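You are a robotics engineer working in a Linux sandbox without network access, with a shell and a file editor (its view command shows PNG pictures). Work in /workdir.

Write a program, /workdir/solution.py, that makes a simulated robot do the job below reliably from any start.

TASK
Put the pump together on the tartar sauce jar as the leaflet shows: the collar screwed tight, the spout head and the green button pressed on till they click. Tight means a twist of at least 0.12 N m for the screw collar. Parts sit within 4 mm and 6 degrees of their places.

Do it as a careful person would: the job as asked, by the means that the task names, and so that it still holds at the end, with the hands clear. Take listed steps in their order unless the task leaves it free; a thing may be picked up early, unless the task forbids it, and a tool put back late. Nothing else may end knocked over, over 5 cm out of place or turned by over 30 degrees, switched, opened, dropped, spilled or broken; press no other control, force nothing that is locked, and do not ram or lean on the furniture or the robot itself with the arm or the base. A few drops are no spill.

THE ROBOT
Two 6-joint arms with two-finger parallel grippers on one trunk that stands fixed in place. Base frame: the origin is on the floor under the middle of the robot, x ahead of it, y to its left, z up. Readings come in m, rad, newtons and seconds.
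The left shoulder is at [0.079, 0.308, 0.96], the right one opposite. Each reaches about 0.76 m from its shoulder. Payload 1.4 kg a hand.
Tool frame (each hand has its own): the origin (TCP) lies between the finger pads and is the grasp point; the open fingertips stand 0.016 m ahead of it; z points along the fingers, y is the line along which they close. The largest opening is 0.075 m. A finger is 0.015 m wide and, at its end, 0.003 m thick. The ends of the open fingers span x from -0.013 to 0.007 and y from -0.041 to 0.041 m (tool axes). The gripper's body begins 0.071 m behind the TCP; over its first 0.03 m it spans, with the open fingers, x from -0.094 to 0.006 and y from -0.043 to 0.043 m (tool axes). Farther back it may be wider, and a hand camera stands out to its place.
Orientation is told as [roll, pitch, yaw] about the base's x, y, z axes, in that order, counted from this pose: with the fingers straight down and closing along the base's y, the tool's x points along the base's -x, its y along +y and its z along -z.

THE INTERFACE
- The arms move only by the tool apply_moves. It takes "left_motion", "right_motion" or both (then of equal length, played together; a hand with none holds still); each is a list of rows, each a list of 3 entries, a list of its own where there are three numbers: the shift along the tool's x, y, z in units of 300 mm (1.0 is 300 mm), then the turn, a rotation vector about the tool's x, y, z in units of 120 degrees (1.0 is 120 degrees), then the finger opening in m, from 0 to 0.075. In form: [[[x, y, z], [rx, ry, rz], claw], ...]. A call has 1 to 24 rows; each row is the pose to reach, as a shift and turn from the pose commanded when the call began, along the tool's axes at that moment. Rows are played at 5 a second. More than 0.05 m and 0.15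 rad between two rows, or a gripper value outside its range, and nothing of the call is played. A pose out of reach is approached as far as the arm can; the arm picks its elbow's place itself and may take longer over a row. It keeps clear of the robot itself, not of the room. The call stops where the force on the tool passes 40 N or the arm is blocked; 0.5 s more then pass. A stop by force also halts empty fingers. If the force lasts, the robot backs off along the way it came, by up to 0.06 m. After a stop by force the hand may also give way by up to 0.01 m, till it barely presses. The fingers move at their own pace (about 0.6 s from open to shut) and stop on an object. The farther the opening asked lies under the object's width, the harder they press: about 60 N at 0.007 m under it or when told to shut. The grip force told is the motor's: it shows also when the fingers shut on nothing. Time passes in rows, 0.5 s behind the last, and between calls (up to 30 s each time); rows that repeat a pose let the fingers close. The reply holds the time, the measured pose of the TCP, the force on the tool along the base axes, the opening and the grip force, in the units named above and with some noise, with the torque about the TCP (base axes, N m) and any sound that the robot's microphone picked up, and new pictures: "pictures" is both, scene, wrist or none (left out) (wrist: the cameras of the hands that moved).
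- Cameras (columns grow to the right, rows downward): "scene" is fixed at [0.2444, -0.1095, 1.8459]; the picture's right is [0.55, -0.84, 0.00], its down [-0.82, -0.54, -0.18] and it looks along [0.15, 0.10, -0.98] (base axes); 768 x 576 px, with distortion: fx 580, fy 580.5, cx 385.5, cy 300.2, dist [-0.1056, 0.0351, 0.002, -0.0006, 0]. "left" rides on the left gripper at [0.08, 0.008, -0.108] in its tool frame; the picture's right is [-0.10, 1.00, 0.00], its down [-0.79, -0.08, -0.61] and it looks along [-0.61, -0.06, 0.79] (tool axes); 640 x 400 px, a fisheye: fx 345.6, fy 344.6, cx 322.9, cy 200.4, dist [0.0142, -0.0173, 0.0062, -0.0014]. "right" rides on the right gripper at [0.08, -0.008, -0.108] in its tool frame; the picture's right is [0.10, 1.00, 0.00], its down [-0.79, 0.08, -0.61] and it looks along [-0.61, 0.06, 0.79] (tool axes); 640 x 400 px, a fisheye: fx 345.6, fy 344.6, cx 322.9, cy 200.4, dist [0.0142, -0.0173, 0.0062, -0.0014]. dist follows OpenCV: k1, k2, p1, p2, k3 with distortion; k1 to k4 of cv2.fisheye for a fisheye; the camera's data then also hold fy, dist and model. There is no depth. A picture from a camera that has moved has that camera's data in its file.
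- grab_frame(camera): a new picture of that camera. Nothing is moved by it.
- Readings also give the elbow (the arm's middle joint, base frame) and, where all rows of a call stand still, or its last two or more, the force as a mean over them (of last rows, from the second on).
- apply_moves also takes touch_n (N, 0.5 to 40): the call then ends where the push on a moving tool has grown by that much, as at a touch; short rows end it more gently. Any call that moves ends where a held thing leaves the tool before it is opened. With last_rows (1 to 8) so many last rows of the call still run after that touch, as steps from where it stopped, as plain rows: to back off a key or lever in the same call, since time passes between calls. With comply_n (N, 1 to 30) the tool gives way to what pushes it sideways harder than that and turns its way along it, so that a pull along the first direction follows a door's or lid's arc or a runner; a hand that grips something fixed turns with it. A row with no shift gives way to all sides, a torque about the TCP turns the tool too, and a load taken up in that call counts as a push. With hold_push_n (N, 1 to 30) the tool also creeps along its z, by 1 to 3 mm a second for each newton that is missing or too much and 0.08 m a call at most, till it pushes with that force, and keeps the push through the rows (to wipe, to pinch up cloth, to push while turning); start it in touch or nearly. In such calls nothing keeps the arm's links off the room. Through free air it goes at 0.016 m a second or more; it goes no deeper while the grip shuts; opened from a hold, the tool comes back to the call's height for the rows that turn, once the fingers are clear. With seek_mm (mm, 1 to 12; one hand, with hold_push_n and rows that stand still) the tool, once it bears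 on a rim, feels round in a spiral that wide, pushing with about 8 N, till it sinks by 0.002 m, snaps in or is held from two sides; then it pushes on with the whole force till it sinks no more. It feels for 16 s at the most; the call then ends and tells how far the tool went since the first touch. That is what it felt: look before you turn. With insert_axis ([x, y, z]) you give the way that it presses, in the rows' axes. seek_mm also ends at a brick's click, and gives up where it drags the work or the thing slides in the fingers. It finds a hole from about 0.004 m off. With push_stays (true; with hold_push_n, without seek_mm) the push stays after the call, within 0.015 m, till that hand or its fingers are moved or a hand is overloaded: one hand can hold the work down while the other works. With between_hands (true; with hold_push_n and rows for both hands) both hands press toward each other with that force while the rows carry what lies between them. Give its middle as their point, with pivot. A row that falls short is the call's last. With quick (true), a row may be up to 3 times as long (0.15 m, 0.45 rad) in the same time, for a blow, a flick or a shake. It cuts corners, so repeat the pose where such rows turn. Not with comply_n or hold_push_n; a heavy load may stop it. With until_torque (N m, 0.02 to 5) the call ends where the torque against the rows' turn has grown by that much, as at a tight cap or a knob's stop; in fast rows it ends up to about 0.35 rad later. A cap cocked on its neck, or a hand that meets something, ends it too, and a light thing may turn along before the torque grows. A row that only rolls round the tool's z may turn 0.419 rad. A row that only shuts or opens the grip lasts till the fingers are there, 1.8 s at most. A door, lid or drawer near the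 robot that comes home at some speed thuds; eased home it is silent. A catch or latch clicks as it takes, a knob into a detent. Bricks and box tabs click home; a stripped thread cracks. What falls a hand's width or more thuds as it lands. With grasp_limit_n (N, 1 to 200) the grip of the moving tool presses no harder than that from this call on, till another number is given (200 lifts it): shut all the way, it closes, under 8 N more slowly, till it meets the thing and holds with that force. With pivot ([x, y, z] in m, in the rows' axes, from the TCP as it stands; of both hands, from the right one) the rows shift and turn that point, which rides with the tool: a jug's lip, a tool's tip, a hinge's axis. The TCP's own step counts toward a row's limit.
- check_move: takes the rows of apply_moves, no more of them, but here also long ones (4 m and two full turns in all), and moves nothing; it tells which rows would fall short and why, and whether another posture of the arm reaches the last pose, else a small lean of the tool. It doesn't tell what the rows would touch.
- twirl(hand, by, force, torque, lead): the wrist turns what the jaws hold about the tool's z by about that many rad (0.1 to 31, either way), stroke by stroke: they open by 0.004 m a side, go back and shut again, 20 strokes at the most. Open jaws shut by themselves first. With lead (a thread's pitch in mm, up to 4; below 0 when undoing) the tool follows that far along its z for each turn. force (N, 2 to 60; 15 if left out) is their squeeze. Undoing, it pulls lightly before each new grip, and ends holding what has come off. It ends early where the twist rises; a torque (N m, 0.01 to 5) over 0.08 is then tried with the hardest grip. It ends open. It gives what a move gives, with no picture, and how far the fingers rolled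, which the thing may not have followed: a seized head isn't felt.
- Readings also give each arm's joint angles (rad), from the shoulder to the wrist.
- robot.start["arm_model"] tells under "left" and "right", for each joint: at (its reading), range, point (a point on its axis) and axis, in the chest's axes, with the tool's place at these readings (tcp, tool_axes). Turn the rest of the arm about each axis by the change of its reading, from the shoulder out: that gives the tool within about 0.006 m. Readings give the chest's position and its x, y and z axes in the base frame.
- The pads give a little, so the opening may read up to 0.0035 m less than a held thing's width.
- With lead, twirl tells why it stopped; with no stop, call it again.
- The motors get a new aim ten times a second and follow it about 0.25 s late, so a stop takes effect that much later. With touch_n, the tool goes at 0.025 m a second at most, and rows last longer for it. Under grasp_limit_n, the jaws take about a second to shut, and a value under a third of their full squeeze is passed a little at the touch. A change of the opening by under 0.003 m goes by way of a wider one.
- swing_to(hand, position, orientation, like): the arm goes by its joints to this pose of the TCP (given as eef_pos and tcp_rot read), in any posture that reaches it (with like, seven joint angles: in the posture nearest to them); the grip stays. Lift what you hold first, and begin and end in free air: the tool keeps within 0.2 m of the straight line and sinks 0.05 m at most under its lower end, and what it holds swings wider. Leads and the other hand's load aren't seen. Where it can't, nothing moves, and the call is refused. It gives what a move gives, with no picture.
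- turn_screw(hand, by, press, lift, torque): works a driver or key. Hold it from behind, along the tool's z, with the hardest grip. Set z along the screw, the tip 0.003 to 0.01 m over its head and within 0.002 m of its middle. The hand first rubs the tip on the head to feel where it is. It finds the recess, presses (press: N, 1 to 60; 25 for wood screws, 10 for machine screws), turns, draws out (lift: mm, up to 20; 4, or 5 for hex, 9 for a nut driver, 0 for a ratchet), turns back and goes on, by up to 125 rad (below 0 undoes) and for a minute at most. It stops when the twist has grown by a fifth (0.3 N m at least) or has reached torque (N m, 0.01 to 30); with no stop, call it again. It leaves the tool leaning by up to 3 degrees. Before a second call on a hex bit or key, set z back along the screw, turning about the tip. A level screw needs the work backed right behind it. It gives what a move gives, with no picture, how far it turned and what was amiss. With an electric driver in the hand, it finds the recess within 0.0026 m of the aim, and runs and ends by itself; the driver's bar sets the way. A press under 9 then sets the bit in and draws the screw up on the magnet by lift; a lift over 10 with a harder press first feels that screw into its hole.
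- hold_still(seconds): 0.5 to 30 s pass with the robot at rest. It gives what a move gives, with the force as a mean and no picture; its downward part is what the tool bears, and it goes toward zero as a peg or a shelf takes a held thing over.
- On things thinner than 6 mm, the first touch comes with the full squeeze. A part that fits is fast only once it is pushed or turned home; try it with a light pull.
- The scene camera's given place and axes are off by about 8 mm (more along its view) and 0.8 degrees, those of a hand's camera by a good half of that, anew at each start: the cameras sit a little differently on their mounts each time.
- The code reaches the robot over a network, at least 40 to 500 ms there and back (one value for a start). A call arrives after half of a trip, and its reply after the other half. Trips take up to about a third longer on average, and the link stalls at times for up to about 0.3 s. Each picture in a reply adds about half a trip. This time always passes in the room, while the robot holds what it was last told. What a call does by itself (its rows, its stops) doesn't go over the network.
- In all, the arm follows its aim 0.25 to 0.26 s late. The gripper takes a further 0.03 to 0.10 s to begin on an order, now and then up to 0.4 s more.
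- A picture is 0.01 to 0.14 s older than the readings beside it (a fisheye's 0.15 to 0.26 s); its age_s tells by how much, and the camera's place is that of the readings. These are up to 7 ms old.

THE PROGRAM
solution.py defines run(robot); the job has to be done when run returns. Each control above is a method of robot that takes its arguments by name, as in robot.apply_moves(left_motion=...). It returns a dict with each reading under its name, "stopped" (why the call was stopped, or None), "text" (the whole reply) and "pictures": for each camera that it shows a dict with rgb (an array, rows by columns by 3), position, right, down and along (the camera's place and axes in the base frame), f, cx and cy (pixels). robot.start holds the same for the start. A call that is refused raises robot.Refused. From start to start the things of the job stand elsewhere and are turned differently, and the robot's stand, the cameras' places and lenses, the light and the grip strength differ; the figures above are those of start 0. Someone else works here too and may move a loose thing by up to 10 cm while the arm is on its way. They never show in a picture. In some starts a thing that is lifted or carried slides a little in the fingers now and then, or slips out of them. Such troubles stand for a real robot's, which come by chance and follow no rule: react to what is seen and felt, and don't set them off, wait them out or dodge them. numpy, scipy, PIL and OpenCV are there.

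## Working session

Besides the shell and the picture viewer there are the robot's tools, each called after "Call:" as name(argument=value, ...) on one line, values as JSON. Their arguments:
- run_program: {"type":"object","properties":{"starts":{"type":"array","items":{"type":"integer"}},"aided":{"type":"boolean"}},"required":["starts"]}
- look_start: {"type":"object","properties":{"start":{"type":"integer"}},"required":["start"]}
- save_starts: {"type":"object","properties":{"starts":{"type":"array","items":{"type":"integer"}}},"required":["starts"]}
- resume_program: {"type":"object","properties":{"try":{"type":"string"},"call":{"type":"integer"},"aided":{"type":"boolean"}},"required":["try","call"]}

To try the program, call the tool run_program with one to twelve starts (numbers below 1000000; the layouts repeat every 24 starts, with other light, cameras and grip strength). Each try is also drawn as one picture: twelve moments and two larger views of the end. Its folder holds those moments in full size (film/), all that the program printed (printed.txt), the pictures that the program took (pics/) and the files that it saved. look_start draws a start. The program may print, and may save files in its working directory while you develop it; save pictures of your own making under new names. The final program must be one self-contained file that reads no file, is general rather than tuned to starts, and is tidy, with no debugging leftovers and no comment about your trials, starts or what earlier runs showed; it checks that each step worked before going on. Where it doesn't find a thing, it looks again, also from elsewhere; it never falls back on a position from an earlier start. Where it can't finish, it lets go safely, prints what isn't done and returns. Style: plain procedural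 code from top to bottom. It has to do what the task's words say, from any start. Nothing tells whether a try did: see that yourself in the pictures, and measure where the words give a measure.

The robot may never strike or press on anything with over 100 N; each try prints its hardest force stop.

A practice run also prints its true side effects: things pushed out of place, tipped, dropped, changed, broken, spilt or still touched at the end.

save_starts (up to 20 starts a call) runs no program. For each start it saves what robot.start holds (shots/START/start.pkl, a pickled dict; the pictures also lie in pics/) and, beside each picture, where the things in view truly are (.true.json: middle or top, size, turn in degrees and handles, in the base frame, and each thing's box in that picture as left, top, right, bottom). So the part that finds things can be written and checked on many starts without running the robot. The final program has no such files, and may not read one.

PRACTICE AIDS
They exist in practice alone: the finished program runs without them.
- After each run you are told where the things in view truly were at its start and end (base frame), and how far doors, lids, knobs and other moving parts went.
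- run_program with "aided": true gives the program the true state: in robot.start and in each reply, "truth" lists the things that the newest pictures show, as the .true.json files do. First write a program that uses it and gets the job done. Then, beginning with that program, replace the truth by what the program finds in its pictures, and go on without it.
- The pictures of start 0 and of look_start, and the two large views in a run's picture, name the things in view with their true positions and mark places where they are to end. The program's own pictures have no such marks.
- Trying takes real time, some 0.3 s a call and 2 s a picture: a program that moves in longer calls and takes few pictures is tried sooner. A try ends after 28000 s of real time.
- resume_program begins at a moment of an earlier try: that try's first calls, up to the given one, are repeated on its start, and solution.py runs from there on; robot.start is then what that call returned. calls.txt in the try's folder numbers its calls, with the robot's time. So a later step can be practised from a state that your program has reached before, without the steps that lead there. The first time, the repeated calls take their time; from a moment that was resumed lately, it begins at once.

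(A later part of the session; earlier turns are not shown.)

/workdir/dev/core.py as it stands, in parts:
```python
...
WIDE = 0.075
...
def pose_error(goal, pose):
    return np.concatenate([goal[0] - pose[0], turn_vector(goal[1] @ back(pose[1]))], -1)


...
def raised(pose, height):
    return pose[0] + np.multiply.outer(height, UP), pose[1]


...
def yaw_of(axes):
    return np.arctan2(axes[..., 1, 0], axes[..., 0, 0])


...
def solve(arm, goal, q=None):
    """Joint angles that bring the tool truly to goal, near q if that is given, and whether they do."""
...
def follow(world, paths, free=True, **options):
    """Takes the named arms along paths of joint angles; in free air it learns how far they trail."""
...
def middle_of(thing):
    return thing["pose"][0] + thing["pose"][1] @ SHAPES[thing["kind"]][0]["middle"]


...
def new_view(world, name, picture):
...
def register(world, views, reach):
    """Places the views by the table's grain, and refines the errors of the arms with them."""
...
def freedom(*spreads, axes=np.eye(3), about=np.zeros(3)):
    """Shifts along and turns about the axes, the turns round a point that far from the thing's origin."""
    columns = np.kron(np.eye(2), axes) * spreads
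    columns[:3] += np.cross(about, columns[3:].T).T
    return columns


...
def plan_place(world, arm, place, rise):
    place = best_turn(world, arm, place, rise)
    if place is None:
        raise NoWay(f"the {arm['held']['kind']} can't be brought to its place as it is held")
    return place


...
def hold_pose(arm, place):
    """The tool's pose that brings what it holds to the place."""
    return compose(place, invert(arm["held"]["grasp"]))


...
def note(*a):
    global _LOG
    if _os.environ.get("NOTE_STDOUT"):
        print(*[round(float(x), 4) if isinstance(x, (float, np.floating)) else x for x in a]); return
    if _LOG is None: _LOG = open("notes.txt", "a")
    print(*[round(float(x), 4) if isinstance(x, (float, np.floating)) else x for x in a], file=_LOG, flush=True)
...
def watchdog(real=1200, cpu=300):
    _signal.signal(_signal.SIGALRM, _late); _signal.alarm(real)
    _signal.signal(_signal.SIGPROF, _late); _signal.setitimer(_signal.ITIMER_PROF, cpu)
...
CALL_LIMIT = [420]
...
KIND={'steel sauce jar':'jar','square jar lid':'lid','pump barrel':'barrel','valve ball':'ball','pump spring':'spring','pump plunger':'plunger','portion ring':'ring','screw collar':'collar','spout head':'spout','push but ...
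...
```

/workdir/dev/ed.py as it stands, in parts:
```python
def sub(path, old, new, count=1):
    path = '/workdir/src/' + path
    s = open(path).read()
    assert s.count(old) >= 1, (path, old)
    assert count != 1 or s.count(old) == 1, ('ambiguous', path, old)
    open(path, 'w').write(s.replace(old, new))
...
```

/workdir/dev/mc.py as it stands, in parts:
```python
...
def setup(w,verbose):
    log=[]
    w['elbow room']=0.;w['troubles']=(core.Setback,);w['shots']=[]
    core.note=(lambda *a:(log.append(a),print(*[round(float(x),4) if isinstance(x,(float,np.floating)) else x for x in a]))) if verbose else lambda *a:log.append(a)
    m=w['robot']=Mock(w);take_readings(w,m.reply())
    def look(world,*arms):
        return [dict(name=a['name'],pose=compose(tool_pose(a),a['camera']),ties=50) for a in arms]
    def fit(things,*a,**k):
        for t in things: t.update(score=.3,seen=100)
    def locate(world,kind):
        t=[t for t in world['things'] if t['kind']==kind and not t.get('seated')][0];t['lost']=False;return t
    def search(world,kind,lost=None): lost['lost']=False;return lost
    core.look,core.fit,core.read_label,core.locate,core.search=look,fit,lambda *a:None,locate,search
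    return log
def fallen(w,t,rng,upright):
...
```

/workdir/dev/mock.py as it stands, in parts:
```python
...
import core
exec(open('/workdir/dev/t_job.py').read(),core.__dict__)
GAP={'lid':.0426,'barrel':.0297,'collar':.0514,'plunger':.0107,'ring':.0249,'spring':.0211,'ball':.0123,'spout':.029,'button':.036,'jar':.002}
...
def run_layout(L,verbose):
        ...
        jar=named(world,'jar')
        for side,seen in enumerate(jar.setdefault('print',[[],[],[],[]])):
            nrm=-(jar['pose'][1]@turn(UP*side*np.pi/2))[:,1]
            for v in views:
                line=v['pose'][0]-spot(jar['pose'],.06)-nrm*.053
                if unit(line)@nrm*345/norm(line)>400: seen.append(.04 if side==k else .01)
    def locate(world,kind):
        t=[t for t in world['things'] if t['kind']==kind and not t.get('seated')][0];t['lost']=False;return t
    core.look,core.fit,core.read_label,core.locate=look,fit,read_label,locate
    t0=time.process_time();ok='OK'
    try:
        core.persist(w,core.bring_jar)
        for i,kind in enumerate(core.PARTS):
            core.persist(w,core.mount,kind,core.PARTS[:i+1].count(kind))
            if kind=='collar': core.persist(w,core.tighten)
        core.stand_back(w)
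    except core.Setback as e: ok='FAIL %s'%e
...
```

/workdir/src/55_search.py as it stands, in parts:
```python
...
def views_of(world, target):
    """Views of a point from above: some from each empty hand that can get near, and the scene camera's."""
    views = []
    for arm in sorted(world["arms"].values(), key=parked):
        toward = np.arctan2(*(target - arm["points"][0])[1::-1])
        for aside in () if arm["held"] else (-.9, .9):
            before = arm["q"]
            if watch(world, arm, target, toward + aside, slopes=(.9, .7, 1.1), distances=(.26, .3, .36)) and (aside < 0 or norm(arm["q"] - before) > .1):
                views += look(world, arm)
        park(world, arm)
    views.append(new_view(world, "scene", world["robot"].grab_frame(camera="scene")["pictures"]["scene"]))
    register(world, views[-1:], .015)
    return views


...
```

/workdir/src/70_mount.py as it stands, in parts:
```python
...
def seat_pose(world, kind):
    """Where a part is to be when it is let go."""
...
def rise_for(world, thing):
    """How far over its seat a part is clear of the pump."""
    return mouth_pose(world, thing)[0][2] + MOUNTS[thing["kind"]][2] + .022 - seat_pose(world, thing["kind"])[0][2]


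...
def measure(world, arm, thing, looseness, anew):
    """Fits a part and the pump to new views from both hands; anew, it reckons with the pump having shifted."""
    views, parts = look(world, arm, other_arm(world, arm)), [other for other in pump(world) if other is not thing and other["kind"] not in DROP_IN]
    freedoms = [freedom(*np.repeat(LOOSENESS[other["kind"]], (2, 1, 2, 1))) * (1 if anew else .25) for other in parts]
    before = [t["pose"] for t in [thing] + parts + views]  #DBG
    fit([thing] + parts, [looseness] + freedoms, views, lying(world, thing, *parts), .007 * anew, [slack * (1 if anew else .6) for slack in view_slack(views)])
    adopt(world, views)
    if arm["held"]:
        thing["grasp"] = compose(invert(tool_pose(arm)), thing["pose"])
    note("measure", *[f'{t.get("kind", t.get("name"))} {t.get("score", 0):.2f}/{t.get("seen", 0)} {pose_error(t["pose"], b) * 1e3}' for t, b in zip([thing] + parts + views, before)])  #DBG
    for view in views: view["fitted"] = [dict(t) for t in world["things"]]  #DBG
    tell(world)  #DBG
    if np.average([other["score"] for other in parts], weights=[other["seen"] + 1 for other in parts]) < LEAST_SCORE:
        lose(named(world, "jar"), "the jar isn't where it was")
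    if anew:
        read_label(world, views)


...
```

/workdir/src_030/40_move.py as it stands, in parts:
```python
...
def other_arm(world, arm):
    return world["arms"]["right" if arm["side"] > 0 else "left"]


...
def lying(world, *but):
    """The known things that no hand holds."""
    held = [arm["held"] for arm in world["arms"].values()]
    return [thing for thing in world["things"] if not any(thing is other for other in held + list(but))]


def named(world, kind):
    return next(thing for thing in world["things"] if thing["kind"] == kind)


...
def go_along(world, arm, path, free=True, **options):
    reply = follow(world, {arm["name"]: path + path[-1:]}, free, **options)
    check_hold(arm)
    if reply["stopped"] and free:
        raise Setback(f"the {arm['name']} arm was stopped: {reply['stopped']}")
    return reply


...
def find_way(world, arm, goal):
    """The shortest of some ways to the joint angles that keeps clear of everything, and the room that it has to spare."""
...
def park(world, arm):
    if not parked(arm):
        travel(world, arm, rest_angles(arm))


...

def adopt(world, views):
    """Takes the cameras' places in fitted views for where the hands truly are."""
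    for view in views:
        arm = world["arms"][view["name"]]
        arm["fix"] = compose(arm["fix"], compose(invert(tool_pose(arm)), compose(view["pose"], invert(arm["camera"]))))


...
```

```bash
cd /workdir; python3 - <<'E'
import sys; sys.path.insert(0,'/workdir/dev')
from ed import *
sub('40_move.py','''def adopt(world, views):''','''def look_down(world):
    """A placed view from the scene camera."""
    view = new_view(world, "scene", world["robot"].grab_frame(camera="scene")["pictures"]["scene"])
    register(world, [view], .015)
    world.setdefault("shots", []).append(view)  #DBG
    return view


def adopt(world, views):''')
sub('55_search.py','''    views.append(new_view(world, "scene", world["robot"].grab_frame(camera="scene")["pictures"]["scene"]))
    register(world, views[-1:], .015)
    return views
''','''    return views + [look_down(world)]
''')
sub('70_mount.py','''    adopt(world, views)
    if arm["held"]:
''','''    adopt(world, views)
    if anew and thing["kind"] == "spout":
        was = thing["pose"]  #DBG
        # Which way the tube points shows best from above.
        fit([thing], [freedom(0, 0, 0, 0, 0, .1, axes=thing["pose"][1])], views + [look_down(world)], lying(world, thing), .016)
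        note("SPOUT YAW", np.degrees(pose_error(thing["pose"], was)[5]), np.degrees(yaw_of(thing["pose"][1])), np.degrees(yaw_of(named(world, "jar")["pose"][1])), thing["score"])  #DBG
    if arm["held"]:
''')
E
cat > dev/t_force.py <<'E'
PATIENCE = 6
CALL_LIMIT[0] = 950
_S = int(_os.getcwd().split("start")[-1]) if "start" in _os.getcwd() else 0
_DROPS = [["barrel", "spout"], ["spring", "plunger"], ["plunger", "spout"], ["spring", "button"], ["ball", "plunger"], ["barrel", "collar"],
          ["spring", "spout"], ["lid", "plunger"], ["barrel", "ring"], ["ball", "spout"], ["spring", "collar"], ["plunger", "button"]][_S % 12]
_rng = np.random.default_rng(_S)
_enter = enter
def enter(world, arm):
    thing = arm["held"]
    if thing["kind"] in _DROPS:
        _DROPS.remove(thing["kind"])
        rise = rise_for(world, thing)
        seat = plan_place(world, arm, seat_pose(world, thing["kind"]), rise)
        park(world, other_arm(world, arm))
        path = find_way(world, arm, solve(arm, hold_pose(arm, raised(seat, rise)))[0])[0]
        cut = max(int(len(path) * _rng.uniform(.1, .7)), 1)
        follow(world, {arm["name"]: path[:cut]})
        arm["opening"] = min(arm["gap"] + .02, WIDE)
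        follow(world, {arm["name"]: path[cut:cut + 1] * 4})
        note("FORCED DROP", thing["kind"], thing["pose"][0])
        arm["opening"] = 0
        go_along(world, arm, path[cut:] + path[-1:] * 4)
    return _enter(world, arm)
_search = search
def search(world, kind, lost=None):
    try:
        return _search(world, kind, lost)
    finally:
        r = world["robot"].grab_frame(camera="scene")
        t = [t for t in world["things"] if t["kind"] == kind]
        note("SEARCHED", kind, t and (middle_of(t[-1]) * 1e3, t[-1]["pose"][1][:, 2]), [(t["centre"], t["foot_top_z"], t["tilt"], t["yaw"]) for t in r.get("truth") or [] if KIND.get(t["name"]) == kind])
_run = run
def run(robot):
    watchdog(5400, 1500)
    try: _run(robot)
    except TimeoutError as e: print("TIMEOUT", e)
E
dev/build.sh dev/t_force.py; grep -B3 "^SETBACK.*slipped" runs/030_start*/notes.txt | cut -c6-150; cd dev; sed -i "s/core.look,core.fit,core.read_label,core.locate=look,fit,read_label,locate/core.look,core.fit,core.read_label,core.locate=look,fit,read_label,locate;core.look_down=lambda w:{}/" mock.py; sed -i "s/^    return log/    core.look_down=lambda w:{}\n    return log/" mc.py; (timeout 550 python3 mock.py $(seq 0 11) > /tmp/a.txt 2>&1 &  timeout 550 python3 mock.py $(seq 12 23) > /tmp/b.txt 2>&1; wait); cat /tmp/a.txt /tmp/b.txt | grep -v "^    " | cut -c1-100;  cat /tmp/a.txt /tmp/b.txt | grep -oE "[a-z]+:[lr]([4-9]|[0-9][0-9]|inf)[^ ]*" | tr '\n' ' '
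```

```text
030_start61/notes.txt-reached barrel [  0.44   0.51   0.83   6.35 -15.53   6.21] F [ 0.  -1.4  1.3]
030_start61/notes.txt-gripped barrel 0.0296 [  0.86   1.13   0.63   5.98 -17.55   5.16] F [-1.2 -0.7  2.4]
030_start61/notes.txt-STOPPED stopped in row 5 (left hand): the held thing left the tool; the commanded pose is now the measured one
030_start61/notes.txt:SETBACK the barrel slipped out of the fingers 

030_start63/notes.txt-travel right 4 spare 0.002 ends [35.   23.11] rows 21
030_start63/notes.txt-HEARD 811.5 ['heard: thud']
030_start63/notes.txt-STOPPED stopped in row 18 (right hand): the held thing left the tool; the commanded pose is now the measured one
030_start63/notes.txt:SETBACK the ring slipped out of the fingers 

030_start68/notes.txt-CHECKPOINT plunger_taken call 161 t 390.6 cpu 112.5277
030_start68/notes.txt-travel right 4 spare 0.0015 ends [33.82 21.88] rows 14
030_start68/notes.txt-STOPPED stopped in row 8 (right hand): the held thing left the tool; the commanded pose is now the measured one
030_start68/notes.txt:SETBACK the plunger slipped out of the fingers 

030_start71/notes.txt-CHECKPOINT spout_taken call 334 t 799.5 cpu 132.8091
030_start71/notes.txt-travel right 4 spare 0.002 ends [35.   22.73] rows 19
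030_start71/notes.txt-STOPPED stopped in row 10 (right hand): the held thing left the tool; the commanded pose is now the measured one
030_start71/notes.txt:SETBACK the spout slipped out of the fingers 
L 0 OK sim 604 calls 230 pics 80 cpu 16
L 1 OK sim 635 calls 233 pics 77 cpu 19
L 2 OK sim 603 calls 230 pics 77 cpu 12
L 3 OK sim 669 calls 256 pics 81 cpu 12
L 4 OK sim 530 calls 201 pics 73 cpu 9
L 5 OK sim 527 calls 202 pics 73 cpu 11
L 6 OK sim 654 calls 252 pics 81 cpu 13
L 7 OK sim 641 calls 240 pics 77 cpu 16
L 8 OK sim 609 calls 240 pics 79 cpu 15
L 9 OK sim 588 calls 231 pics 77 cpu 11
L 10 OK sim 559 calls 209 pics 73 cpu 9
L 11 OK sim 632 calls 237 pics 79 cpu 12
L 12 OK sim 635 calls 239 pics 79 cpu 17
L 13 OK sim 677 calls 259 pics 83 cpu 17
L 14 OK sim 542 calls 208 pics 73 cpu 12
L 15 OK sim 588 calls 223 pics 77 cpu 13
L 16 OK sim 604 calls 227 pics 77 cpu 13
L 17 OK sim 650 calls 254 pics 81 cpu 15
L 18 OK sim 602 calls 232 pics 77 cpu 13
L 19 OK sim 612 calls 234 pics 77 cpu 11
Traceback (most recent call last):
  File "/workdir/dev/mock.py", line 78, in run_layout
  File "/workdir/dev/core.py", line 2397, in persist
  File "/workdir/dev/core.py", line 2382, in recover
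  File "/workdir/dev/core.py", line 2368, in find_again
  File "/workdir/dev/core.py", line 1713, in search
  File "/workdir/dev/core.py", line 1435, in find
  File "/workdir/dev/core.py", line 1229, in carve
  File "/workdir/dev/core.py", line 1214, in sight_range
KeyError: 'free'
Setback: the fingers missed the spout.
L 20 CRASH sim 540 calls 198 pics 66 cpu 16
L 21 OK sim 631 calls 233 pics 77 cpu 16
L 22 OK sim 616 calls 232 pics 77 cpu 11
L 23 OK sim 598 calls 228 pics 77 cpu 13
spout:r15.8>1.8 spout:r21.7>2.8 collar:r15.2 ring:r18.0 collar:r14.8 spout:r4.3 spout:linf>2.3 spout:r15.6>2.7 spout:r17.1>5.2 spout:r16.2>4.8 ring:l4.8 spout:r16.1>2.4 ring:r15.4 
```

Call:
run_program(starts=[96,97,98,99,100,101,102,103,104,105,106,107], aided=true)

```text
start 96: the program did not end by itself; ended at 631 s after 250 calls; force stops 0; side effects: pump barrel is still touched; picture: runs/032_start96/film.png
truly, at the start (base frame, m): steel sauce jar middle [0.367, -0.1, 0.802], turned -96.0 degrees; square jar lid middle [0.529, 0.181, 0.765], turned 60.0 degrees; pump barrel middle [0.364, 0.005, 0.801], turned 110.0 degrees; valve ball middle [0.55, -0.198, 0.747], turned 39.0 degrees; pump spring middle [0.678, 0.112, 0.775], turned 150.0 degrees; pump plunger middle [0.575, -0.26, 0.8], turned -90.0 degrees; portion ring middle [0.469, -0.198, 0.745], turned -139.0 degrees; portion ring middle [0.613, -0.139, 0.745], turned 155.0 degrees; screw collar middle [0.385, -0.223, 0.763], turned -166.0 degrees; spout head middle [0.403, -0.48, 0.758], turned 146.0 degrees; push button middle [0.663, -0.272, 0.748], turned 142.0 degrees; grey spout board middle [0.495, -0.325, 0.75], turned -90.0 degrees; grey pump board middle [0.489, 0.155, 0.755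], turned -91.0 degrees
truly, at the end (base frame, m): steel sauce jar middle [0.37, -0.1, 0.802], turned -96.0 degrees; square jar lid middle [0.369, -0.1, 0.875], turned -6.0 degrees; pump barrel middle [0.18, 0.025, 0.109], turned -15.0 degrees; valve ball middle [0.55, -0.198, 0.747], turned 39.0 degrees; pump spring middle [0.678, 0.112, 0.775], turned 150.0 degrees; pump plunger middle [0.575, -0.26, 0.8], turned -90.0 degrees; portion ring middle [0.469, -0.198, 0.745], turned -139.0 degrees; portion ring middle [0.613, -0.139, 0.745], turned 155.0 degrees; screw collar middle [0.385, -0.223, 0.763], turned -166.0 degrees; spout head middle [0.403, -0.48, 0.758], turned 146.0 degrees; push button middle [0.663, -0.272, 0.748], turned 142.0 degrees; grey spout board middle [0.495, -0.325, 0.75], turned -90.0 degrees
Setback: the barrel slipped out of the fingers.
Setback: the barrel can't be found.

start 97: the program ran to its end; ended at 1324 s after 504 calls; force stops 0; side effects: none; picture: runs/032_start97/film.png
truly, at the start (base frame, m): steel sauce jar middle [0.619, -0.034, 0.802], turned 178.0 degrees; square jar lid middle [0.554, 0.259, 0.765], turned 32.0 degrees; pump barrel middle [0.346, 0.106, 0.807], turned 129.0 degrees; valve ball middle [0.311, -0.202, 0.747], turned -91.0 degrees; pump spring middle [0.348, -0.116, 0.775], turned 145.0 degrees; pump plunger middle [0.575, -0.21, 0.8], turned -90.0 degrees; portion ring middle [0.329, -0.015, 0.745], turned 140.0 degrees; portion ring middle [0.332, -0.258, 0.745], turned -150.0 degrees; screw collar middle [0.429, -0.332, 0.763], turned 10.0 degrees; spout head middle [0.439, -0.451, 0.758], turned 13.0 degrees; push button middle [0.51, -0.14, 0.748], turned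 172.0 degrees; grey spout board middle [0.495, -0.275, 0.75], turned -90.0 degrees; grey pump board middle [0.525, 0.225, 0.755], turned -95.0 degrees
truly, at the end (base frame, m): steel sauce jar middle [0.459, -0.047, 0.802], turned 177.0 degrees; square jar lid middle [0.459, -0.047, 0.875], turned -4.0 degrees; pump barrel middle [0.458, -0.048, 0.842], turned 40.0 degrees; pump spring middle [0.33, -0.138, 0.751], turned 102.0 degrees; pump plunger middle [0.458, -0.048, 0.848], turned -140.0 degrees; portion ring middle [0.329, -0.015, 0.745], turned 140.0 degrees; portion ring middle [0.332, -0.258, 0.745], turned -150.0 degrees; screw collar middle [0.429, -0.332, 0.763], turned 10.0 degrees; spout head middle [0.439, -0.451, 0.758], turned 13.0 degrees; push button middle [0.506, -0.147, 0.748], turned -177.0 degrees; grey spout board middle [0.495, -0.275, 0.75], turned -90.0 degrees
Setback: the spring slipped out of the fingers.
Setback: the plunger slipped out of the fingers.
Setback: the plunger isn't at its place.
Setback: the plunger isn't where it was.
Setback: the plunger isn't where it was.
Setback: the plunger isn't where it was.
Setback: the plunger isn't where it was.
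Not done: setting the plunger in, setting the collar in, screwing the collar tight, setting the ring in, setting the ring in, setting the spout in, setting the button in.

start 98: the program ran to its end; ended at 1083 s after 453 calls; force stops 0; side effects: pump head on the floor; picture: runs/032_start98/film.png
truly, at the start (base frame, m): steel sauce jar middle [0.53, 0.034, 0.802], turned 98.0 degrees; square jar lid middle [0.566, 0.251, 0.765], turned 80.0 degrees; pump barrel middle [0.488, 0.477, 0.807], turned 25.0 degrees; pump spring middle [0.319, 0.271, 0.783], turned -132.0 degrees; pump plunger middle [0.525, -0.11, 0.8], turned -90.0 degrees; portion ring middle [0.422, -0.335, 0.745], turned 125.0 degrees; portion ring middle [0.321, -0.117, 0.753], turned -18.0 degrees; screw collar middle [0.437, -0.121, 0.763], turned 30.0 degrees; spout head middle [0.341, 0.011, 0.758], turned -124.0 degrees; push button middle [0.277, -0.253, 0.748], turned -23.0 degrees; grey spout board middle [0.445, -0.175, 0.75], turned -90.0 degrees; grey pump board middle [0.452, 0.278, 0.755], turned -90.0 degrees
truly, at the end (base frame, m): steel sauce jar middle [0.459, 0.059, 0.802], turned 98.0 degrees; square jar lid middle [0.458, 0.059, 0.875], turned -172.0 degrees; pump plunger middle [0.458, 0.059, 0.917], turned -106.0 degrees; portion ring middle [0.459, 0.059, 0.931], turned 103.0 degrees; portion ring middle [0.458, 0.058, 0.92], turned 0.0 degrees; screw collar middle [0.458, 0.059, 0.899], turned -39.0 degrees; push button middle [0.277, -0.253, 0.748], turned -23.0 degrees; grey pump board middle [0.452, 0.278, 0.755], turned -90.0 degrees
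Setback: the plunger slipped out of the fingers.
Setback: the left arm had to keep clear of the robot.
Setback: the spout slipped out of the fingers.
Setback: there is no way to take the spout to its place.
Setback: there is no way to take the spout to its place.
Setback: there is no way to take the spout to its place.
Setback: there is no way to take the spout to its place.
Setback: there is no way to take the spout to its place.
Not done: setting the spout in, setting the button in.

start 99: the program ran to its end; ended at 965 s after 372 calls; force stops 0; side effects: none; picture: runs/032_start99/film.png
truly, at the start (base frame, m): steel sauce jar middle [0.626, 0.049, 0.802], turned 85.0 degrees; square jar lid middle [0.643, 0.205, 0.765], turned 72.0 degrees; pump barrel middle [0.425, 0.385, 0.815], turned -13.0 degrees; valve ball middle [0.43, 0.244, 0.755], turned 95.0 degrees; pump spring middle [0.553, 0.332, 0.783], turned 176.0 degrees; pump plunger middle [0.625, -0.11, 0.801], turned -90.0 degrees; portion ring middle [0.412, 0.111, 0.745], turned -172.0 degrees; portion ring middle [0.707, -0.154, 0.745], turned -5.0 degrees; screw collar middle [0.584, -0.308, 0.76], turned -134.0 degrees; spout head middle [0.54, -0.191, 0.766], turned -90.0 degrees; push button middle [0.433, 0.029, 0.748], turned -136.0 degrees; grey pump board middle [0.545, 0.285, 0.755], turned -90.0 degrees; grey spout board middle [0.545, -0.175, 0.75], turned -90.0 degrees
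truly, at the end (base frame, m): steel sauce jar middle [0.452, 0.053, 0.802], turned 86.0 degrees; square jar lid middle [0.451, 0.052, 0.875], turned -4.0 degrees; pump barrel middle [0.45, 0.051, 0.842], turned -64.0 degrees; pump spring middle [0.528, 0.305, 0.759], turned -117.0 degrees; pump plunger middle [0.449, 0.051, 0.848], turned -47.0 degrees; portion ring middle [0.512, 0.21, 0.753], turned -150.0 degrees; portion ring middle [0.707, -0.154, 0.745], turned -5.0 degrees; screw collar middle [0.584, -0.308, 0.76], turned -134.0 degrees; spout head middle [0.54, -0.191, 0.766], turned -90.0 degrees; push button middle [0.511, 0.45, 0.748], turned -74.0 degrees
Setback: the spring slipped out of the fingers.
Setback: the plunger isn't at its place.
Setback: the plunger can't be found.
Setback: the plunger can't be found.
Not done: setting the plunger in, setting the collar in, screwing the collar tight, setting the ring in, setting the ring in, setting the spout in, setting the button in.

start 100: the program ran to its end; ended at 331 s after 153 calls; force stops 0; side effects: pump ball on the floor; picture: runs/032_start100/film.png
truly, at the start (base frame, m): steel sauce jar middle [0.427, 0.124, 0.802], turned 19.0 degrees; square jar lid middle [0.625, 0.344, 0.765], turned -12.0 degrees; pump barrel middle [0.481, 0.361, 0.815], turned 126.0 degrees; valve ball middle [0.355, 0.31, 0.747], turned 106.0 degrees; pump spring middle [0.499, 0.433, 0.783], turned -157.0 degrees; pump plunger middle [0.575, -0.06, 0.801], turned -90.0 degrees; portion ring middle [0.559, -0.166, 0.753], turned 164.0 degrees; portion ring middle [0.47, -0.201, 0.753], turned -84.0 degrees; screw collar middle [0.593, -0.245, 0.761], turned 105.0 degrees;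 spout head middle [0.326, -0.162, 0.758], turned 72.0 degrees; push button middle [0.475, -0.043, 0.756], turned -19.0 degrees; grey pump board middle [0.513, 0.351, 0.755], turned -91.0 degrees; grey spout board middle [0.495, -0.125, 0.75], turned -90.0 degrees
truly, at the end (base frame, m): steel sauce jar middle [0.427, 0.124, 0.802], turned 19.0 degrees; square jar lid middle [0.425, 0.124, 0.875], turned -71.0 degrees; pump barrel middle [0.424, 0.125, 0.842], turned 75.0 degrees; pump spring middle [0.424, 0.125, 0.83], turned 165.0 degrees; pump plunger middle [0.653, -0.02, 0.754], turned -83.0 degrees; portion ring middle [0.559, -0.166, 0.753], turned 164.0 degrees; portion ring middle [0.47, -0.201, 0.753], turned -84.0 degrees; screw collar middle [0.593, -0.245, 0.761], turned 105.0 degrees; spout head middle [0.326, -0.162, 0.758], turned 72.0 degrees; push button middle [0.475, -0.043, 0.756], turned -19.0 degrees; grey pump board middle [0.513, 0.351, 0.755], turned -91.0 degrees
Setback: the ball slipped out of the fingers.
Setback: the plunger slipped out of the fingers.
Setback: there is no way to take the plunger to its place.
Setback: there is no way to take the plunger to its place.
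Setback: there is no way to take the plunger to its place.
Setback: there is no way to take the plunger to its place.
Setback: there is no way to take the plunger to its place.
Not done: setting the plunger in, setting the collar in, screwing the collar tight, setting the ring in, setting the ring in, setting the spout in, setting the button in.

start 101: the program ran to its end; ended at 527 s after 217 calls; force stops 0; side effects: none; picture: runs/032_start101/film.png
truly, at the start (base frame, m): steel sauce jar middle [0.442, 0.081, 0.802], turned -79.0 degrees; square jar lid middle [0.565, 0.32, 0.765], turned -87.0 degrees; pump barrel middle [0.347, 0.409, 0.807], turned -162.0 degrees; valve ball middle [0.51, 0.434, 0.755], turned 131.0 degrees; pump spring middle [0.619, 0.13, 0.775], turned -9.0 degrees; pump plunger middle [0.575, -0.06, 0.801], turned -90.0 degrees; portion ring middle [0.634, -0.023, 0.752], turned -33.0 degrees; portion ring middle [0.335, 0.052, 0.745], turned -71.0 degrees; screw collar middle [0.644, -0.088, 0.761], turned 75.0 degrees; spout head middle [0.49, -0.141, 0.766], turned -90.0 degrees; push button middle [0.441, -0.242, 0.754], turned -145.0 degrees; grey spout board middle [0.495, -0.125, 0.75], turned -90.0 degrees; grey pump board middle [0.545, 0.359, 0.755], turned -97.0 degrees
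truly, at the end (base frame, m): steel sauce jar middle [0.442, 0.081, 0.802], turned -79.0 degrees; square jar lid middle [0.44, 0.082, 0.875], turned -79.0 degrees; pump barrel middle [0.414, 0.269, 0.815], turned 172.0 degrees; pump plunger middle [0.438, 0.085, 0.874], turned -54.0 degrees; portion ring middle [0.72, -0.056, 0.745], turned -117.0 degrees; portion ring middle [0.335, 0.052, 0.745], turned -71.0 degrees; screw collar middle [0.855, -0.568, 0.767], turned 114.0 degrees; spout head middle [0.49, -0.141, 0.766], turned -90.0 degrees; push button middle [0.441, -0.242, 0.754], turned -145.0 degrees
Setback: the barrel slipped out of the fingers.
Setback: the ball isn't where it was.
Setback: the collar slipped out of the fingers.
Setback: there is no way to take the collar to its place.
Setback: there is no way to take the collar to its place.
Setback: there is no way to take the collar to its place.
Setback: there is no way to take the collar to its place.
Setback: there is no way to take the collar to its place.
Not done: setting the collar in, screwing the collar tight, setting the ring in, setting the ring in, setting the spout in, setting the button in.

start 102: the program ran to its end; ended at 913 s after 362 calls; force stops 0; side effects: none; picture: runs/032_start102/film.png
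truly, at the start (base frame, m): steel sauce jar middle [0.614, -0.079, 0.802], turned 155.0 degrees; square jar lid middle [0.49, 0.254, 0.765], turned 116.0 degrees; pump barrel middle [0.402, -0.033, 0.807], turned -71.0 degrees; valve ball middle [0.595, 0.073, 0.755], turned -97.0 degrees; pump spring middle [0.39, 0.071, 0.783], turned -84.0 degrees; pump plunger middle [0.575, -0.26, 0.801], turned -90.0 degrees; portion ring middle [0.478, -0.44, 0.751], turned -13.0 degrees; portion ring middle [0.432, -0.099, 0.745], turned -153.0 degrees; screw collar middle [0.367, -0.394, 0.763], turned 130.0 degrees; spout head middle [0.49, -0.341, 0.766], turned -90.0 degrees; push button middle [0.365, -0.132, 0.748], turned 114.0 degrees; grey spout board middle [0.495, -0.325, 0.75], turned -90.0 degrees; grey pump board middle [0.502, 0.141, 0.755], turned -91.0 degrees
truly, at the end (base frame, m): steel sauce jar middle [0.41, -0.088, 0.802], turned 153.0 degrees; square jar lid middle [0.41, -0.089, 0.875], turned -27.0 degrees; pump barrel middle [0.409, -0.089, 0.842], turned -80.0 degrees; pump spring middle [0.421, 0.096, 0.759], turned -59.0 degrees; pump plunger middle [0.409, -0.09, 0.848], turned -74.0 degrees; portion ring middle [0.478, -0.44, 0.751], turned -13.0 degrees; portion ring middle [0.508, -0.241, 0.753], turned -69.0 degrees; screw collar middle [0.367, -0.394, 0.763], turned 130.0 degrees; spout head middle [0.49, -0.341, 0.766], turned -90.0 degrees; push button middle [0.403, -0.509, 0.748], turned 51.0 degrees; grey spout board middle [0.495, -0.325, 0.75], turned -90.0 degrees
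Setback: the spring slipped out of the fingers.
Setback: the plunger isn't at its place.
Setback: the plunger can't be found.
Setback: the plunger isn't where it was.
Not done: setting the plunger in, setting the collar in, screwing the collar tight, setting the ring in, setting the ring in, setting the spout in, setting the button in.

start 103: the program ran to its end; ended at 388 s after 152 calls; force stops 0; side effects: none; picture: runs/032_start103/film.png
truly, at the start (base frame, m): steel sauce jar middle [0.599, 0.086, 0.802], turned 82.0 degrees; square jar lid middle [0.527, 0.408, 0.765], turned 119.0 degrees; pump barrel middle [0.314, 0.174, 0.807], turned 106.0 degrees; valve ball middle [0.42, 0.202, 0.747], turned -21.0 degrees; pump spring middle [0.29, 0.028, 0.775], turned 148.0 degrees; pump plunger middle [0.525, -0.06, 0.801], turned -90.0 degrees; portion ring middle [0.442, -0.232, 0.753], turned 54.0 degrees; portion ring middle [0.278, -0.02, 0.745], turned 81.0 degrees; screw collar middle [0.524, -0.217, 0.763], turned -73.0 degrees; spout head middle [0.404, -0.002, 0.762], turned 45.0 degrees; push button middle [0.35, -0.164, 0.756], turned 83.0 degrees; grey spout board middle [0.445, -0.125, 0.75], turned -90.0 degrees; grey pump board middle [0.445, 0.335, 0.755], turned -90.0 degrees
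truly, at the end (base frame, m): steel sauce jar middle [0.411, 0.093, 0.802], turned 84.0 degrees; square jar lid middle [0.516, 0.301, 0.765], turned 109.0 degrees; pump barrel middle [0.408, 0.1, 0.819], turned 29.0 degrees; valve ball middle [0.42, 0.202, 0.747], turned -21.0 degrees; pump spring middle [0.29, 0.028, 0.775], turned 148.0 degrees; pump plunger middle [0.525, -0.06, 0.801], turned -90.0 degrees; portion ring middle [0.442, -0.232, 0.753], turned 54.0 degrees; portion ring middle [0.278, -0.02, 0.745], turned 81.0 degrees; screw collar middle [0.524, -0.217, 0.763], turned -73.0 degrees; spout head middle [0.369, -0.087, 0.766], turned 89.0 degrees; push button middle [0.35, -0.164, 0.756], turned 83.0 degrees; grey pump board middle [0.445, 0.335, 0.755], turned -90.0 degrees
Setback: the lid slipped out of the fingers.
Setback: the barrel isn't at its place.
Setback: there is no way to take the barrel to its place.
Setback: there is no way to take the barrel to its place.
Setback: there is no way to take the barrel to its place.
Setback: there is no way to take the barrel to its place.
Setback: there is no way to take the barrel to its place.
Not done: setting the barrel in, setting the ball in, setting the spring in, setting the plunger in, setting the collar in, screwing the collar tight, setting the ring in, setting the ring in, setting the spout in, setting the button in.

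start 104: the program ran to its end; ended at 775 s after 331 calls; force stops 0; side effects: none; picture: runs/032_start104/film.png
truly, at the start (base frame, m): steel sauce jar middle [0.611, -0.034, 0.802], turned -138.0 degrees; square jar lid middle [0.389, 0.0, 0.757], turned 120.0 degrees; pump barrel middle [0.384, 0.3, 0.815], turned -146.0 degrees; valve ball middle [0.439, 0.174, 0.755], turned 45.0 degrees; pump spring middle [0.414, -0.123, 0.775], turned -65.0 degrees; pump plunger middle [0.575, -0.21, 0.801], turned -90.0 degrees; portion ring middle [0.461, -0.21, 0.753], turned 130.0 degrees; portion ring middle [0.647, -0.34, 0.745], turned 149.0 degrees; screw collar middle [0.646, -0.218, 0.76], turned -76.0 degrees; spout head middle [0.511, -0.465, 0.758], turned 65.0 degrees; push button middle [0.355, -0.378, 0.755], turned -172.0 degrees; grey spout board middle [0.495, -0.275, 0.75], turned -90.0 degrees; grey pump board middle [0.48, 0.193, 0.755], turned -89.0 degrees
truly, at the end (base frame, m): steel sauce jar middle [0.42, -0.043, 0.802], turned -140.0 degrees; square jar lid middle [0.42, -0.042, 0.879], turned 41.0 degrees; pump barrel middle [0.466, 0.141, 0.766], turned -173.0 degrees; pump plunger middle [0.412, -0.047, 0.874], turned -80.0 degrees; portion ring middle [0.461, -0.21, 0.753], turned 130.0 degrees; portion ring middle [0.647, -0.34, 0.745], turned 149.0 degrees; screw collar middle [0.646, -0.218, 0.76], turned -76.0 degrees; spout head middle [0.511, -0.465, 0.758], turned 65.0 degrees; push button middle [0.355, -0.378, 0.755], turned -172.0 degrees
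Setback: the barrel slipped out of the fingers.
Setback: the ball isn't where it was.
Setback: the plunger isn't at its place.
Setback: the plunger can't be found.
Setback: the fingers missed the plunger.
Not done: setting the plunger in, setting the collar in, screwing the collar tight, setting the ring in, setting the ring in, setting the spout in, setting the button in.

start 105: the program ran to its end; ended at 899 s after 425 calls; force stops 0; side effects: pump head on the floor; picture: runs/032_start105/film.png
truly, at the start (base frame, m): steel sauce jar middle [0.692, 0.027, 0.802], turned 11.0 degrees; square jar lid middle [0.635, 0.274, 0.765], turned 123.0 degrees; pump barrel middle [0.49, 0.407, 0.807], turned 100.0 degrees; valve ball middle [0.396, 0.13, 0.747], turned -5.0 degrees; pump spring middle [0.427, 0.224, 0.783], turned 123.0 degrees; pump plunger middle [0.622, -0.156, 0.801], turned -86.0 degrees; portion ring middle [0.422, 0.065, 0.745], turned 61.0 degrees; portion ring middle [0.365, -0.211, 0.745], turned -164.0 degrees; screw collar middle [0.421, -0.032, 0.755], turned -72.0 degrees; spout head middle [0.553, -0.352, 0.762], turned -25.0 degrees; push button middle [0.554, -0.127, 0.756], turned 154.0 degrees; grey pump board middle [0.545, 0.235, 0.755], turned -90.0 degrees; grey spout board middle [0.547, -0.226, 0.75], turned -86.0 degrees
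truly, at the end (base frame, m): steel sauce jar middle [0.441, -0.031, 0.802], turned 6.0 degrees; square jar lid middle [0.441, -0.031, 0.875], turned 4.0 degrees; valve ball middle [0.386, 0.065, 0.747], turned -56.0 degrees; pump plunger middle [0.441, -0.032, 0.917], turned -70.0 degrees; portion ring middle [0.442, -0.031, 0.92], turned 139.0 degrees; portion ring middle [0.442, -0.031, 0.931], turned 124.0 degrees; screw collar middle [0.441, -0.031, 0.899], turned -74.0 degrees; spout head middle [0.379, -0.22, 0.01], turned -138.0 degrees; push button middle [0.554, -0.127, 0.756], turned 154.0 degrees
Setback: the ball slipped out of the fingers.
Setback: the ring isn't where it was.
Setback: the spout slipped out of the fingers.
Setback: there is no way to take the spout to its place.
Setback: there is no way to take the spout to its place.
Setback: there is no way to take the spout to its place.
Setback: there is no way to take the spout to its place.
Setback: there is no way to take the spout to its place.
Not done: setting the spout in, setting the button in.

start 106: the program ran to its end; ended at 1756 s after 950 calls; force stops 0; side effects: pump head is still touched; picture: runs/032_start106/film.png
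truly, at the start (base frame, m): steel sauce jar middle [0.447, 0.092, 0.802], turned -84.0 degrees; square jar lid middle [0.609, 0.212, 0.763], turned -63.0 degrees; pump barrel middle [0.321, 0.463, 0.807], turned -127.0 degrees; valve ball middle [0.34, 0.092, 0.747], turned -120.0 degrees; pump spring middle [0.373, -0.02, 0.775], turned -96.0 degrees; pump plunger middle [0.521, -0.113, 0.801], turned -88.0 degrees; portion ring middle [0.279, 0.059, 0.745], turned -162.0 degrees; portion ring middle [0.299, -0.029, 0.745], turned -112.0 degrees; screw collar middle [0.407, -0.309, 0.76], turned -74.0 degrees; spout head middle [0.325, -0.189, 0.762], turned -142.0 degrees; push button middle [0.451, -0.026, 0.748], turned 90.0 degrees; grey pump board middle [0.445, 0.285, 0.755], turned -90.0 degrees; grey spout board middle [0.444, -0.181, 0.75], turned -88.0 degrees
truly, at the end (base frame, m): steel sauce jar middle [0.447, 0.092, 0.802], turned -84.0 degrees; square jar lid middle [0.445, 0.094, 0.875], turned -84.0 degrees; pump barrel middle [0.445, 0.094, 0.842], turned 150.0 degrees; pump spring middle [0.34, 0.033, 0.775], turned -94.0 degrees; portion ring middle [0.436, 0.099, 0.92], turned -168.0 degrees; portion ring middle [0.29, 0.27, 0.745], turned -98.0 degrees; screw collar middle [0.445, 0.094, 0.899], turned -84.0 degrees; spout head middle [0.474, 0.093, 1.004], turned -100.0 degrees; push button middle [0.451, -0.026, 0.748], turned 90.0 degrees; grey pump board middle [0.445, 0.285, 0.755], turned -90.0 degrees; grey spout board middle [0.444, -0.181, 0.75], turned -88.0 degrees; sauce pump leaflet middle [0.799, 0.049, 0.873], turned -89.0 degrees
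Setback: the spring slipped out of the fingers.
Setback: the collar slipped out of the fingers.
Setback: the spout doesn't go in.
Setback: the spout doesn't go in.
Setback: the spout isn't where it was.
TIMEOUT too many calls

start 107: the program ran to its end; ended at 1425 s after 545 calls; force stops 0; side effects: none; picture: runs/032_start107/film.png
truly, at the start (base frame, m): steel sauce jar middle [0.578, 0.056, 0.802], turned 128.0 degrees; square jar lid middle [0.511, 0.338, 0.765], turned -110.0 degrees; pump barrel middle [0.331, 0.067, 0.807], turned 76.0 degrees; valve ball middle [0.397, 0.016, 0.747], turned 122.0 degrees; pump spring middle [0.405, 0.378, 0.783], turned 112.0 degrees; pump plunger middle [0.578, -0.106, 0.801], turned -90.0 degrees; portion ring middle [0.333, -0.106, 0.745], turned -112.0 degrees; portion ring middle [0.611, -0.216, 0.753], turned -172.0 degrees; screw collar middle [0.615, -0.296, 0.761], turned 154.0 degrees; spout head middle [0.434, -0.328, 0.758], turned -1.0 degrees; push button middle [0.445, -0.11, 0.756], turned 84.0 degrees; grey pump board middle [0.477, 0.277, 0.755], turned -92.0 degrees; grey spout board middle [0.498, -0.17, 0.75], turned -90.0 degrees
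truly, at the end (base frame, m): steel sauce jar middle [0.458, 0.069, 0.802], turned 127.0 degrees; square jar lid middle [0.457, 0.07, 0.875], turned -143.0 degrees; pump plunger middle [0.458, 0.07, 0.917], turned -117.0 degrees; portion ring middle [0.458, 0.07, 0.931], turned -17.0 degrees; portion ring middle [0.458, 0.07, 0.92], turned -86.0 degrees; screw collar middle [0.457, 0.07, 0.899], turned -118.0 degrees; spout head middle [0.48, 0.039, 0.972], turned 126.0 degrees; push button middle [0.458, 0.069, 0.993], turned -11.0 degrees; grey pump board middle [0.477, 0.277, 0.755], turned -92.0 degrees
Setback: the plunger slipped out of the fingers.
Setback: the button slipped out of the fingers.
The pump is together.
```

```bash
cd /workdir/runs; tail -5 032_start96/notes.txt | cut -c1-200; tail -3 032_start96/printed.txt; ls -la --time-style=full-iso 032_start*/notes.txt | awk '{print $7,$9}' | cut -c1-8,19-; dmesg 2>/dev/null | tail -3; for s in 97 99 100 101 102 103 104 105 106 107 98; do echo == $s; grep -A12 "^FORCED" 032_start$s/notes.txt | grep -E "^(FORCED|SEAT|DROP)" | cut -c1-110; grep "^SEARCHED" 032_start$s/notes.txt | cut -c1-200; done
```

```text
watch right -0.4 0.9 0.26 -1.858
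travel right 0 spare 0.0081 ends [35. 35.] rows 14
  look right 70 ties 12 [ 0.03 -0.17  0.2  -1.42  0.   -0.2 ] t 626.2
watch right 1.4 0.9 0.26 -1.8544
travel right 0 spare 0.01 ends [34.81 35.  ] rows 18
Setback: the barrel slipped out of the fingers.
Setback: the barrel can't be found.
12:29:46 032_start100/notes.txt
12:32:16 032_start101/notes.txt
12:43:26 032_start102/notes.txt
12:30:23 032_start103/notes.txt
12:39:13 032_start104/notes.txt
12:46:54 032_start105/notes.txt
13:17:44 032_start106/notes.txt
13:02:51 032_start107/notes.txt
12:37:13 032_start96/notes.txt
12:53:40 032_start97/notes.txt
12:52:18 032_start98/notes.txt
12:44:39 032_start99/notes.txt
== 97
FORCED DROP spring [ 0.36 -0.11  0.9 ]
DROP spring 0.0393 42
FORCED DROP plunger [ 0.51 -0.22  0.95]
SEAT plunger -0.0011 [ 0.2  -0.15 -0.12 -0.01  0.06 -0.  ] height 125.2049
SEARCHED plunger (array([ 522.94, -217.94,  758.1 ]), array([0., 0., 1.])) [([0.528, -0.22, 0.8], [0.748, 0.853], 0, -90.0)]
SEARCHED plunger (array([ 300.13, -139.99,  750.23]), array([0., 0., 1.])) [([0.458, -0.048, 0.848], [0.795, 0.9], 0, -140.0)]
SEARCHED plunger (array([ 299.66, -140.25,  749.69]), array([0., 0., 1.])) [([0.458, -0.048, 0.848], [0.795, 0.9], 0, -140.0)]
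SEARCHED plunger (array([ 300.78, -142.52,  750.01]), array([0., 0., 1.])) [([0.458, -0.048, 0.848], [0.795, 0.9], 0, -140.0)]
SEARCHED plunger (array([ 300.3 , -141.  ,  749.91]), array([0., 0., 1.])) [([0.458, -0.048, 0.848], [0.795, 0.9], 0, -140.0)]
== 99
FORCED DROP spring [0.48 0.3  0.96]
DROP spring 0.0654 48
SEARCHED plunger [] [([0.449, 0.051, 0.848], [0.795, 0.9], 0, -47.0)]
SEARCHED plunger [] [([0.449, 0.051, 0.848], [0.795, 0.9], 0, -47.0)]
== 100
FORCED DROP ball [0.34 0.17 0.95]
DROP ball 0.085 20
FORCED DROP plunger [ 0.48 -0.03  0.94]
SEAT plunger 0.0065 [-0.03  0.17 -0.17  0.19 -5.21 -0.  ] height 124.1095
SEARCHED plunger (array([606.38, -22.31, 760.53]), array([ 0.94,  0.29, -0.16])) [([0.653, -0.02, 0.754], [0.73, 0.778], 99, -83.0)]
== 101
FORCED DROP barrel [0.43 0.23 0.92]
SEAT barrel 0.2109 [  0.18   0.08  -3.5  -38.92   2.59  -0.31] height 32.2398
FORCED DROP collar [ 0.58 -0.01  0.91]
SEAT collar 0.0605 [ -0.44   0.04  -2.43   4.2  -12.22  -0.04] height 150.2205
SEARCHED ball (array([524.59, 419.79, 754.96]), array([0., 0., 1.])) [([0.51, 0.434, 0.755], [0.748, 0.762], 0, 131.0)]
SEARCHED collar (array([416.96,  36.63, 759.83]), array([-0.12, -0.13,  0.98])) [([0.855, -0.568, 0.767], [0.74, 0.794], 90, 114.0)]
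== 102
FORCED DROP spring [0.38 0.04 0.88]
DROP spring 0.0041 49
SEARCHED plunger [] [([0.409, -0.09, 0.848], [0.795, 0.9], 0, -74.0)]
SEARCHED plunger (array([426.97,  87.95, 757.45]), array([0., 0., 1.])) [([0.409, -0.09, 0.848], [0.795, 0.9], 0, -74.0)]
== 103
FORCED DROP lid [0.52 0.28 0.87]
SEAT lid 0.2097 [ -0.34   1.5   -2.58  -1.01 -21.71  -3.36] height 115.5901
SEARCHED barrel (array([422.53, 107.57, 800.18]), array([-0.09,  0.02,  1.  ])) [([0.408, 0.1, 0.819], [0.752, 0.886], 0, 29.0)]
== 104
FORCED DROP barrel [0.44 0.15 0.9 ]
SEAT barrel 0.1837 [-0.15 -0.04 -2.69 -0.78 44.87  0.46] height 31.7412
SEARCHED ball (array([417.39, 228.66, 755.13]), array([0., 0., 1.])) [([0.428, 0.213, 0.755], [0.745, 0.765], 18, 58.0)]
SEARCHED plunger [] [([0.412, -0.047, 0.874], [0.821, 0.927], 3, -80.0)]
SEARCHED plunger (array([ 302.04, -562.31,  758.96]), array([-0.16,  0.51,  0.84])) [([0.412, -0.047, 0.874], [0.821, 0.927], 3, -80.0)]
== 105
FORCED DROP ball [0.4  0.06 0.89]
DROP ball 0.1168 20
FORCED DROP spout [ 0.44 -0.05  1.04]
SEAT spout 0.0672 [ -0.01  -0.81  -0.9   26.84 -13.57  29.51] height 213.6212
SEARCHED ring (array([ 389.32, -146.12,  745.33]), array([0., 0., 1.])) [([0.442, -0.031, 0.92], [0.914, 0.925], 0, 138.0), ([0.381, -0.147, 0.745], [0.74, 0.751], 0, -164.0)]
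SEARCHED spout (array([409.5 ,   5.57, 759.83]), array([-0.41,  0.09,  0.91])) [([0.379, -0.22, 0.01], [-0.012, 0.033], 93, -138.0)]
== 106
FORCED DROP spring [0.36 0.06 0.95]
DROP spring 0.096 45
FORCED DROP collar [ 0.42 -0.25  0.81]
SEAT collar 0.1015 [  0.17   0.37  -0.74 -14.01  -6.1    0.06] height 151.8426
SEARCHED collar (array([ 408.67, -258.3 ,  763.94]), array([0., 0., 1.])) [([0.409, -0.267, 0.763], [0.748, 0.779], 0, -82.0)]
SEARCHED spout (array([352.52, -24.33, 756.4 ]), array([0.  , 0.02, 1.  ])) [([0.357, 0.006, 0.758], [0.736, 0.781], 3, -91.0)]
== 107
FORCED DROP plunger [ 0.44 -0.    0.92]
SEAT plunger 0.0036 [0.03 0.05 0.1  0.68 0.38 0.  ] height 125.1782
FORCED DROP button [ 0.41 -0.02  0.97]
SEAT button 0.0755 [ 0.33  0.16 -1.06  2.24 -1.43 -0.  ] height 244.7108
SEARCHED plunger (array([ 536.58, -105.98,  760.75]), array([ 0.6 , -0.8 , -0.07])) [([0.563, -0.14, 0.757], [0.738, 0.776], 94, -149.0)]
SEARCHED button (array([389.44, -29.  , 747.15]), array([0., 0., 1.])) [([0.391, -0.029, 0.748], [0.74, 0.756], 0, 93.0)]
== 98
FORCED DROP plunger [ 0.47 -0.05  0.95]
SEAT plunger 0.0527 [ -0.22   0.09  -1.2   24.1  -38.99   0.38] height 123.0238
FORCED DROP spout [0.38 0.1  1.01]
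SEAT spout 0.0718 [ 0.02  0.02 -1.01 -9.16 -0.7  11.69] height 213.0316
SEARCHED plunger [] [([0.401, -0.055, 0.753], [0.736, 0.77], 88, 113.0)]
SEARCHED plunger (array([437.92, -37.47, 752.44]), array([-0.93, -0.36,  0.01])) [([0.401, -0.055, 0.753], [0.736, 0.77], 88, 113.0)]
SEARCHED spout (array([487.81, 104.36, 759.34]), array([0.11, 0.4 , 0.91])) []
```

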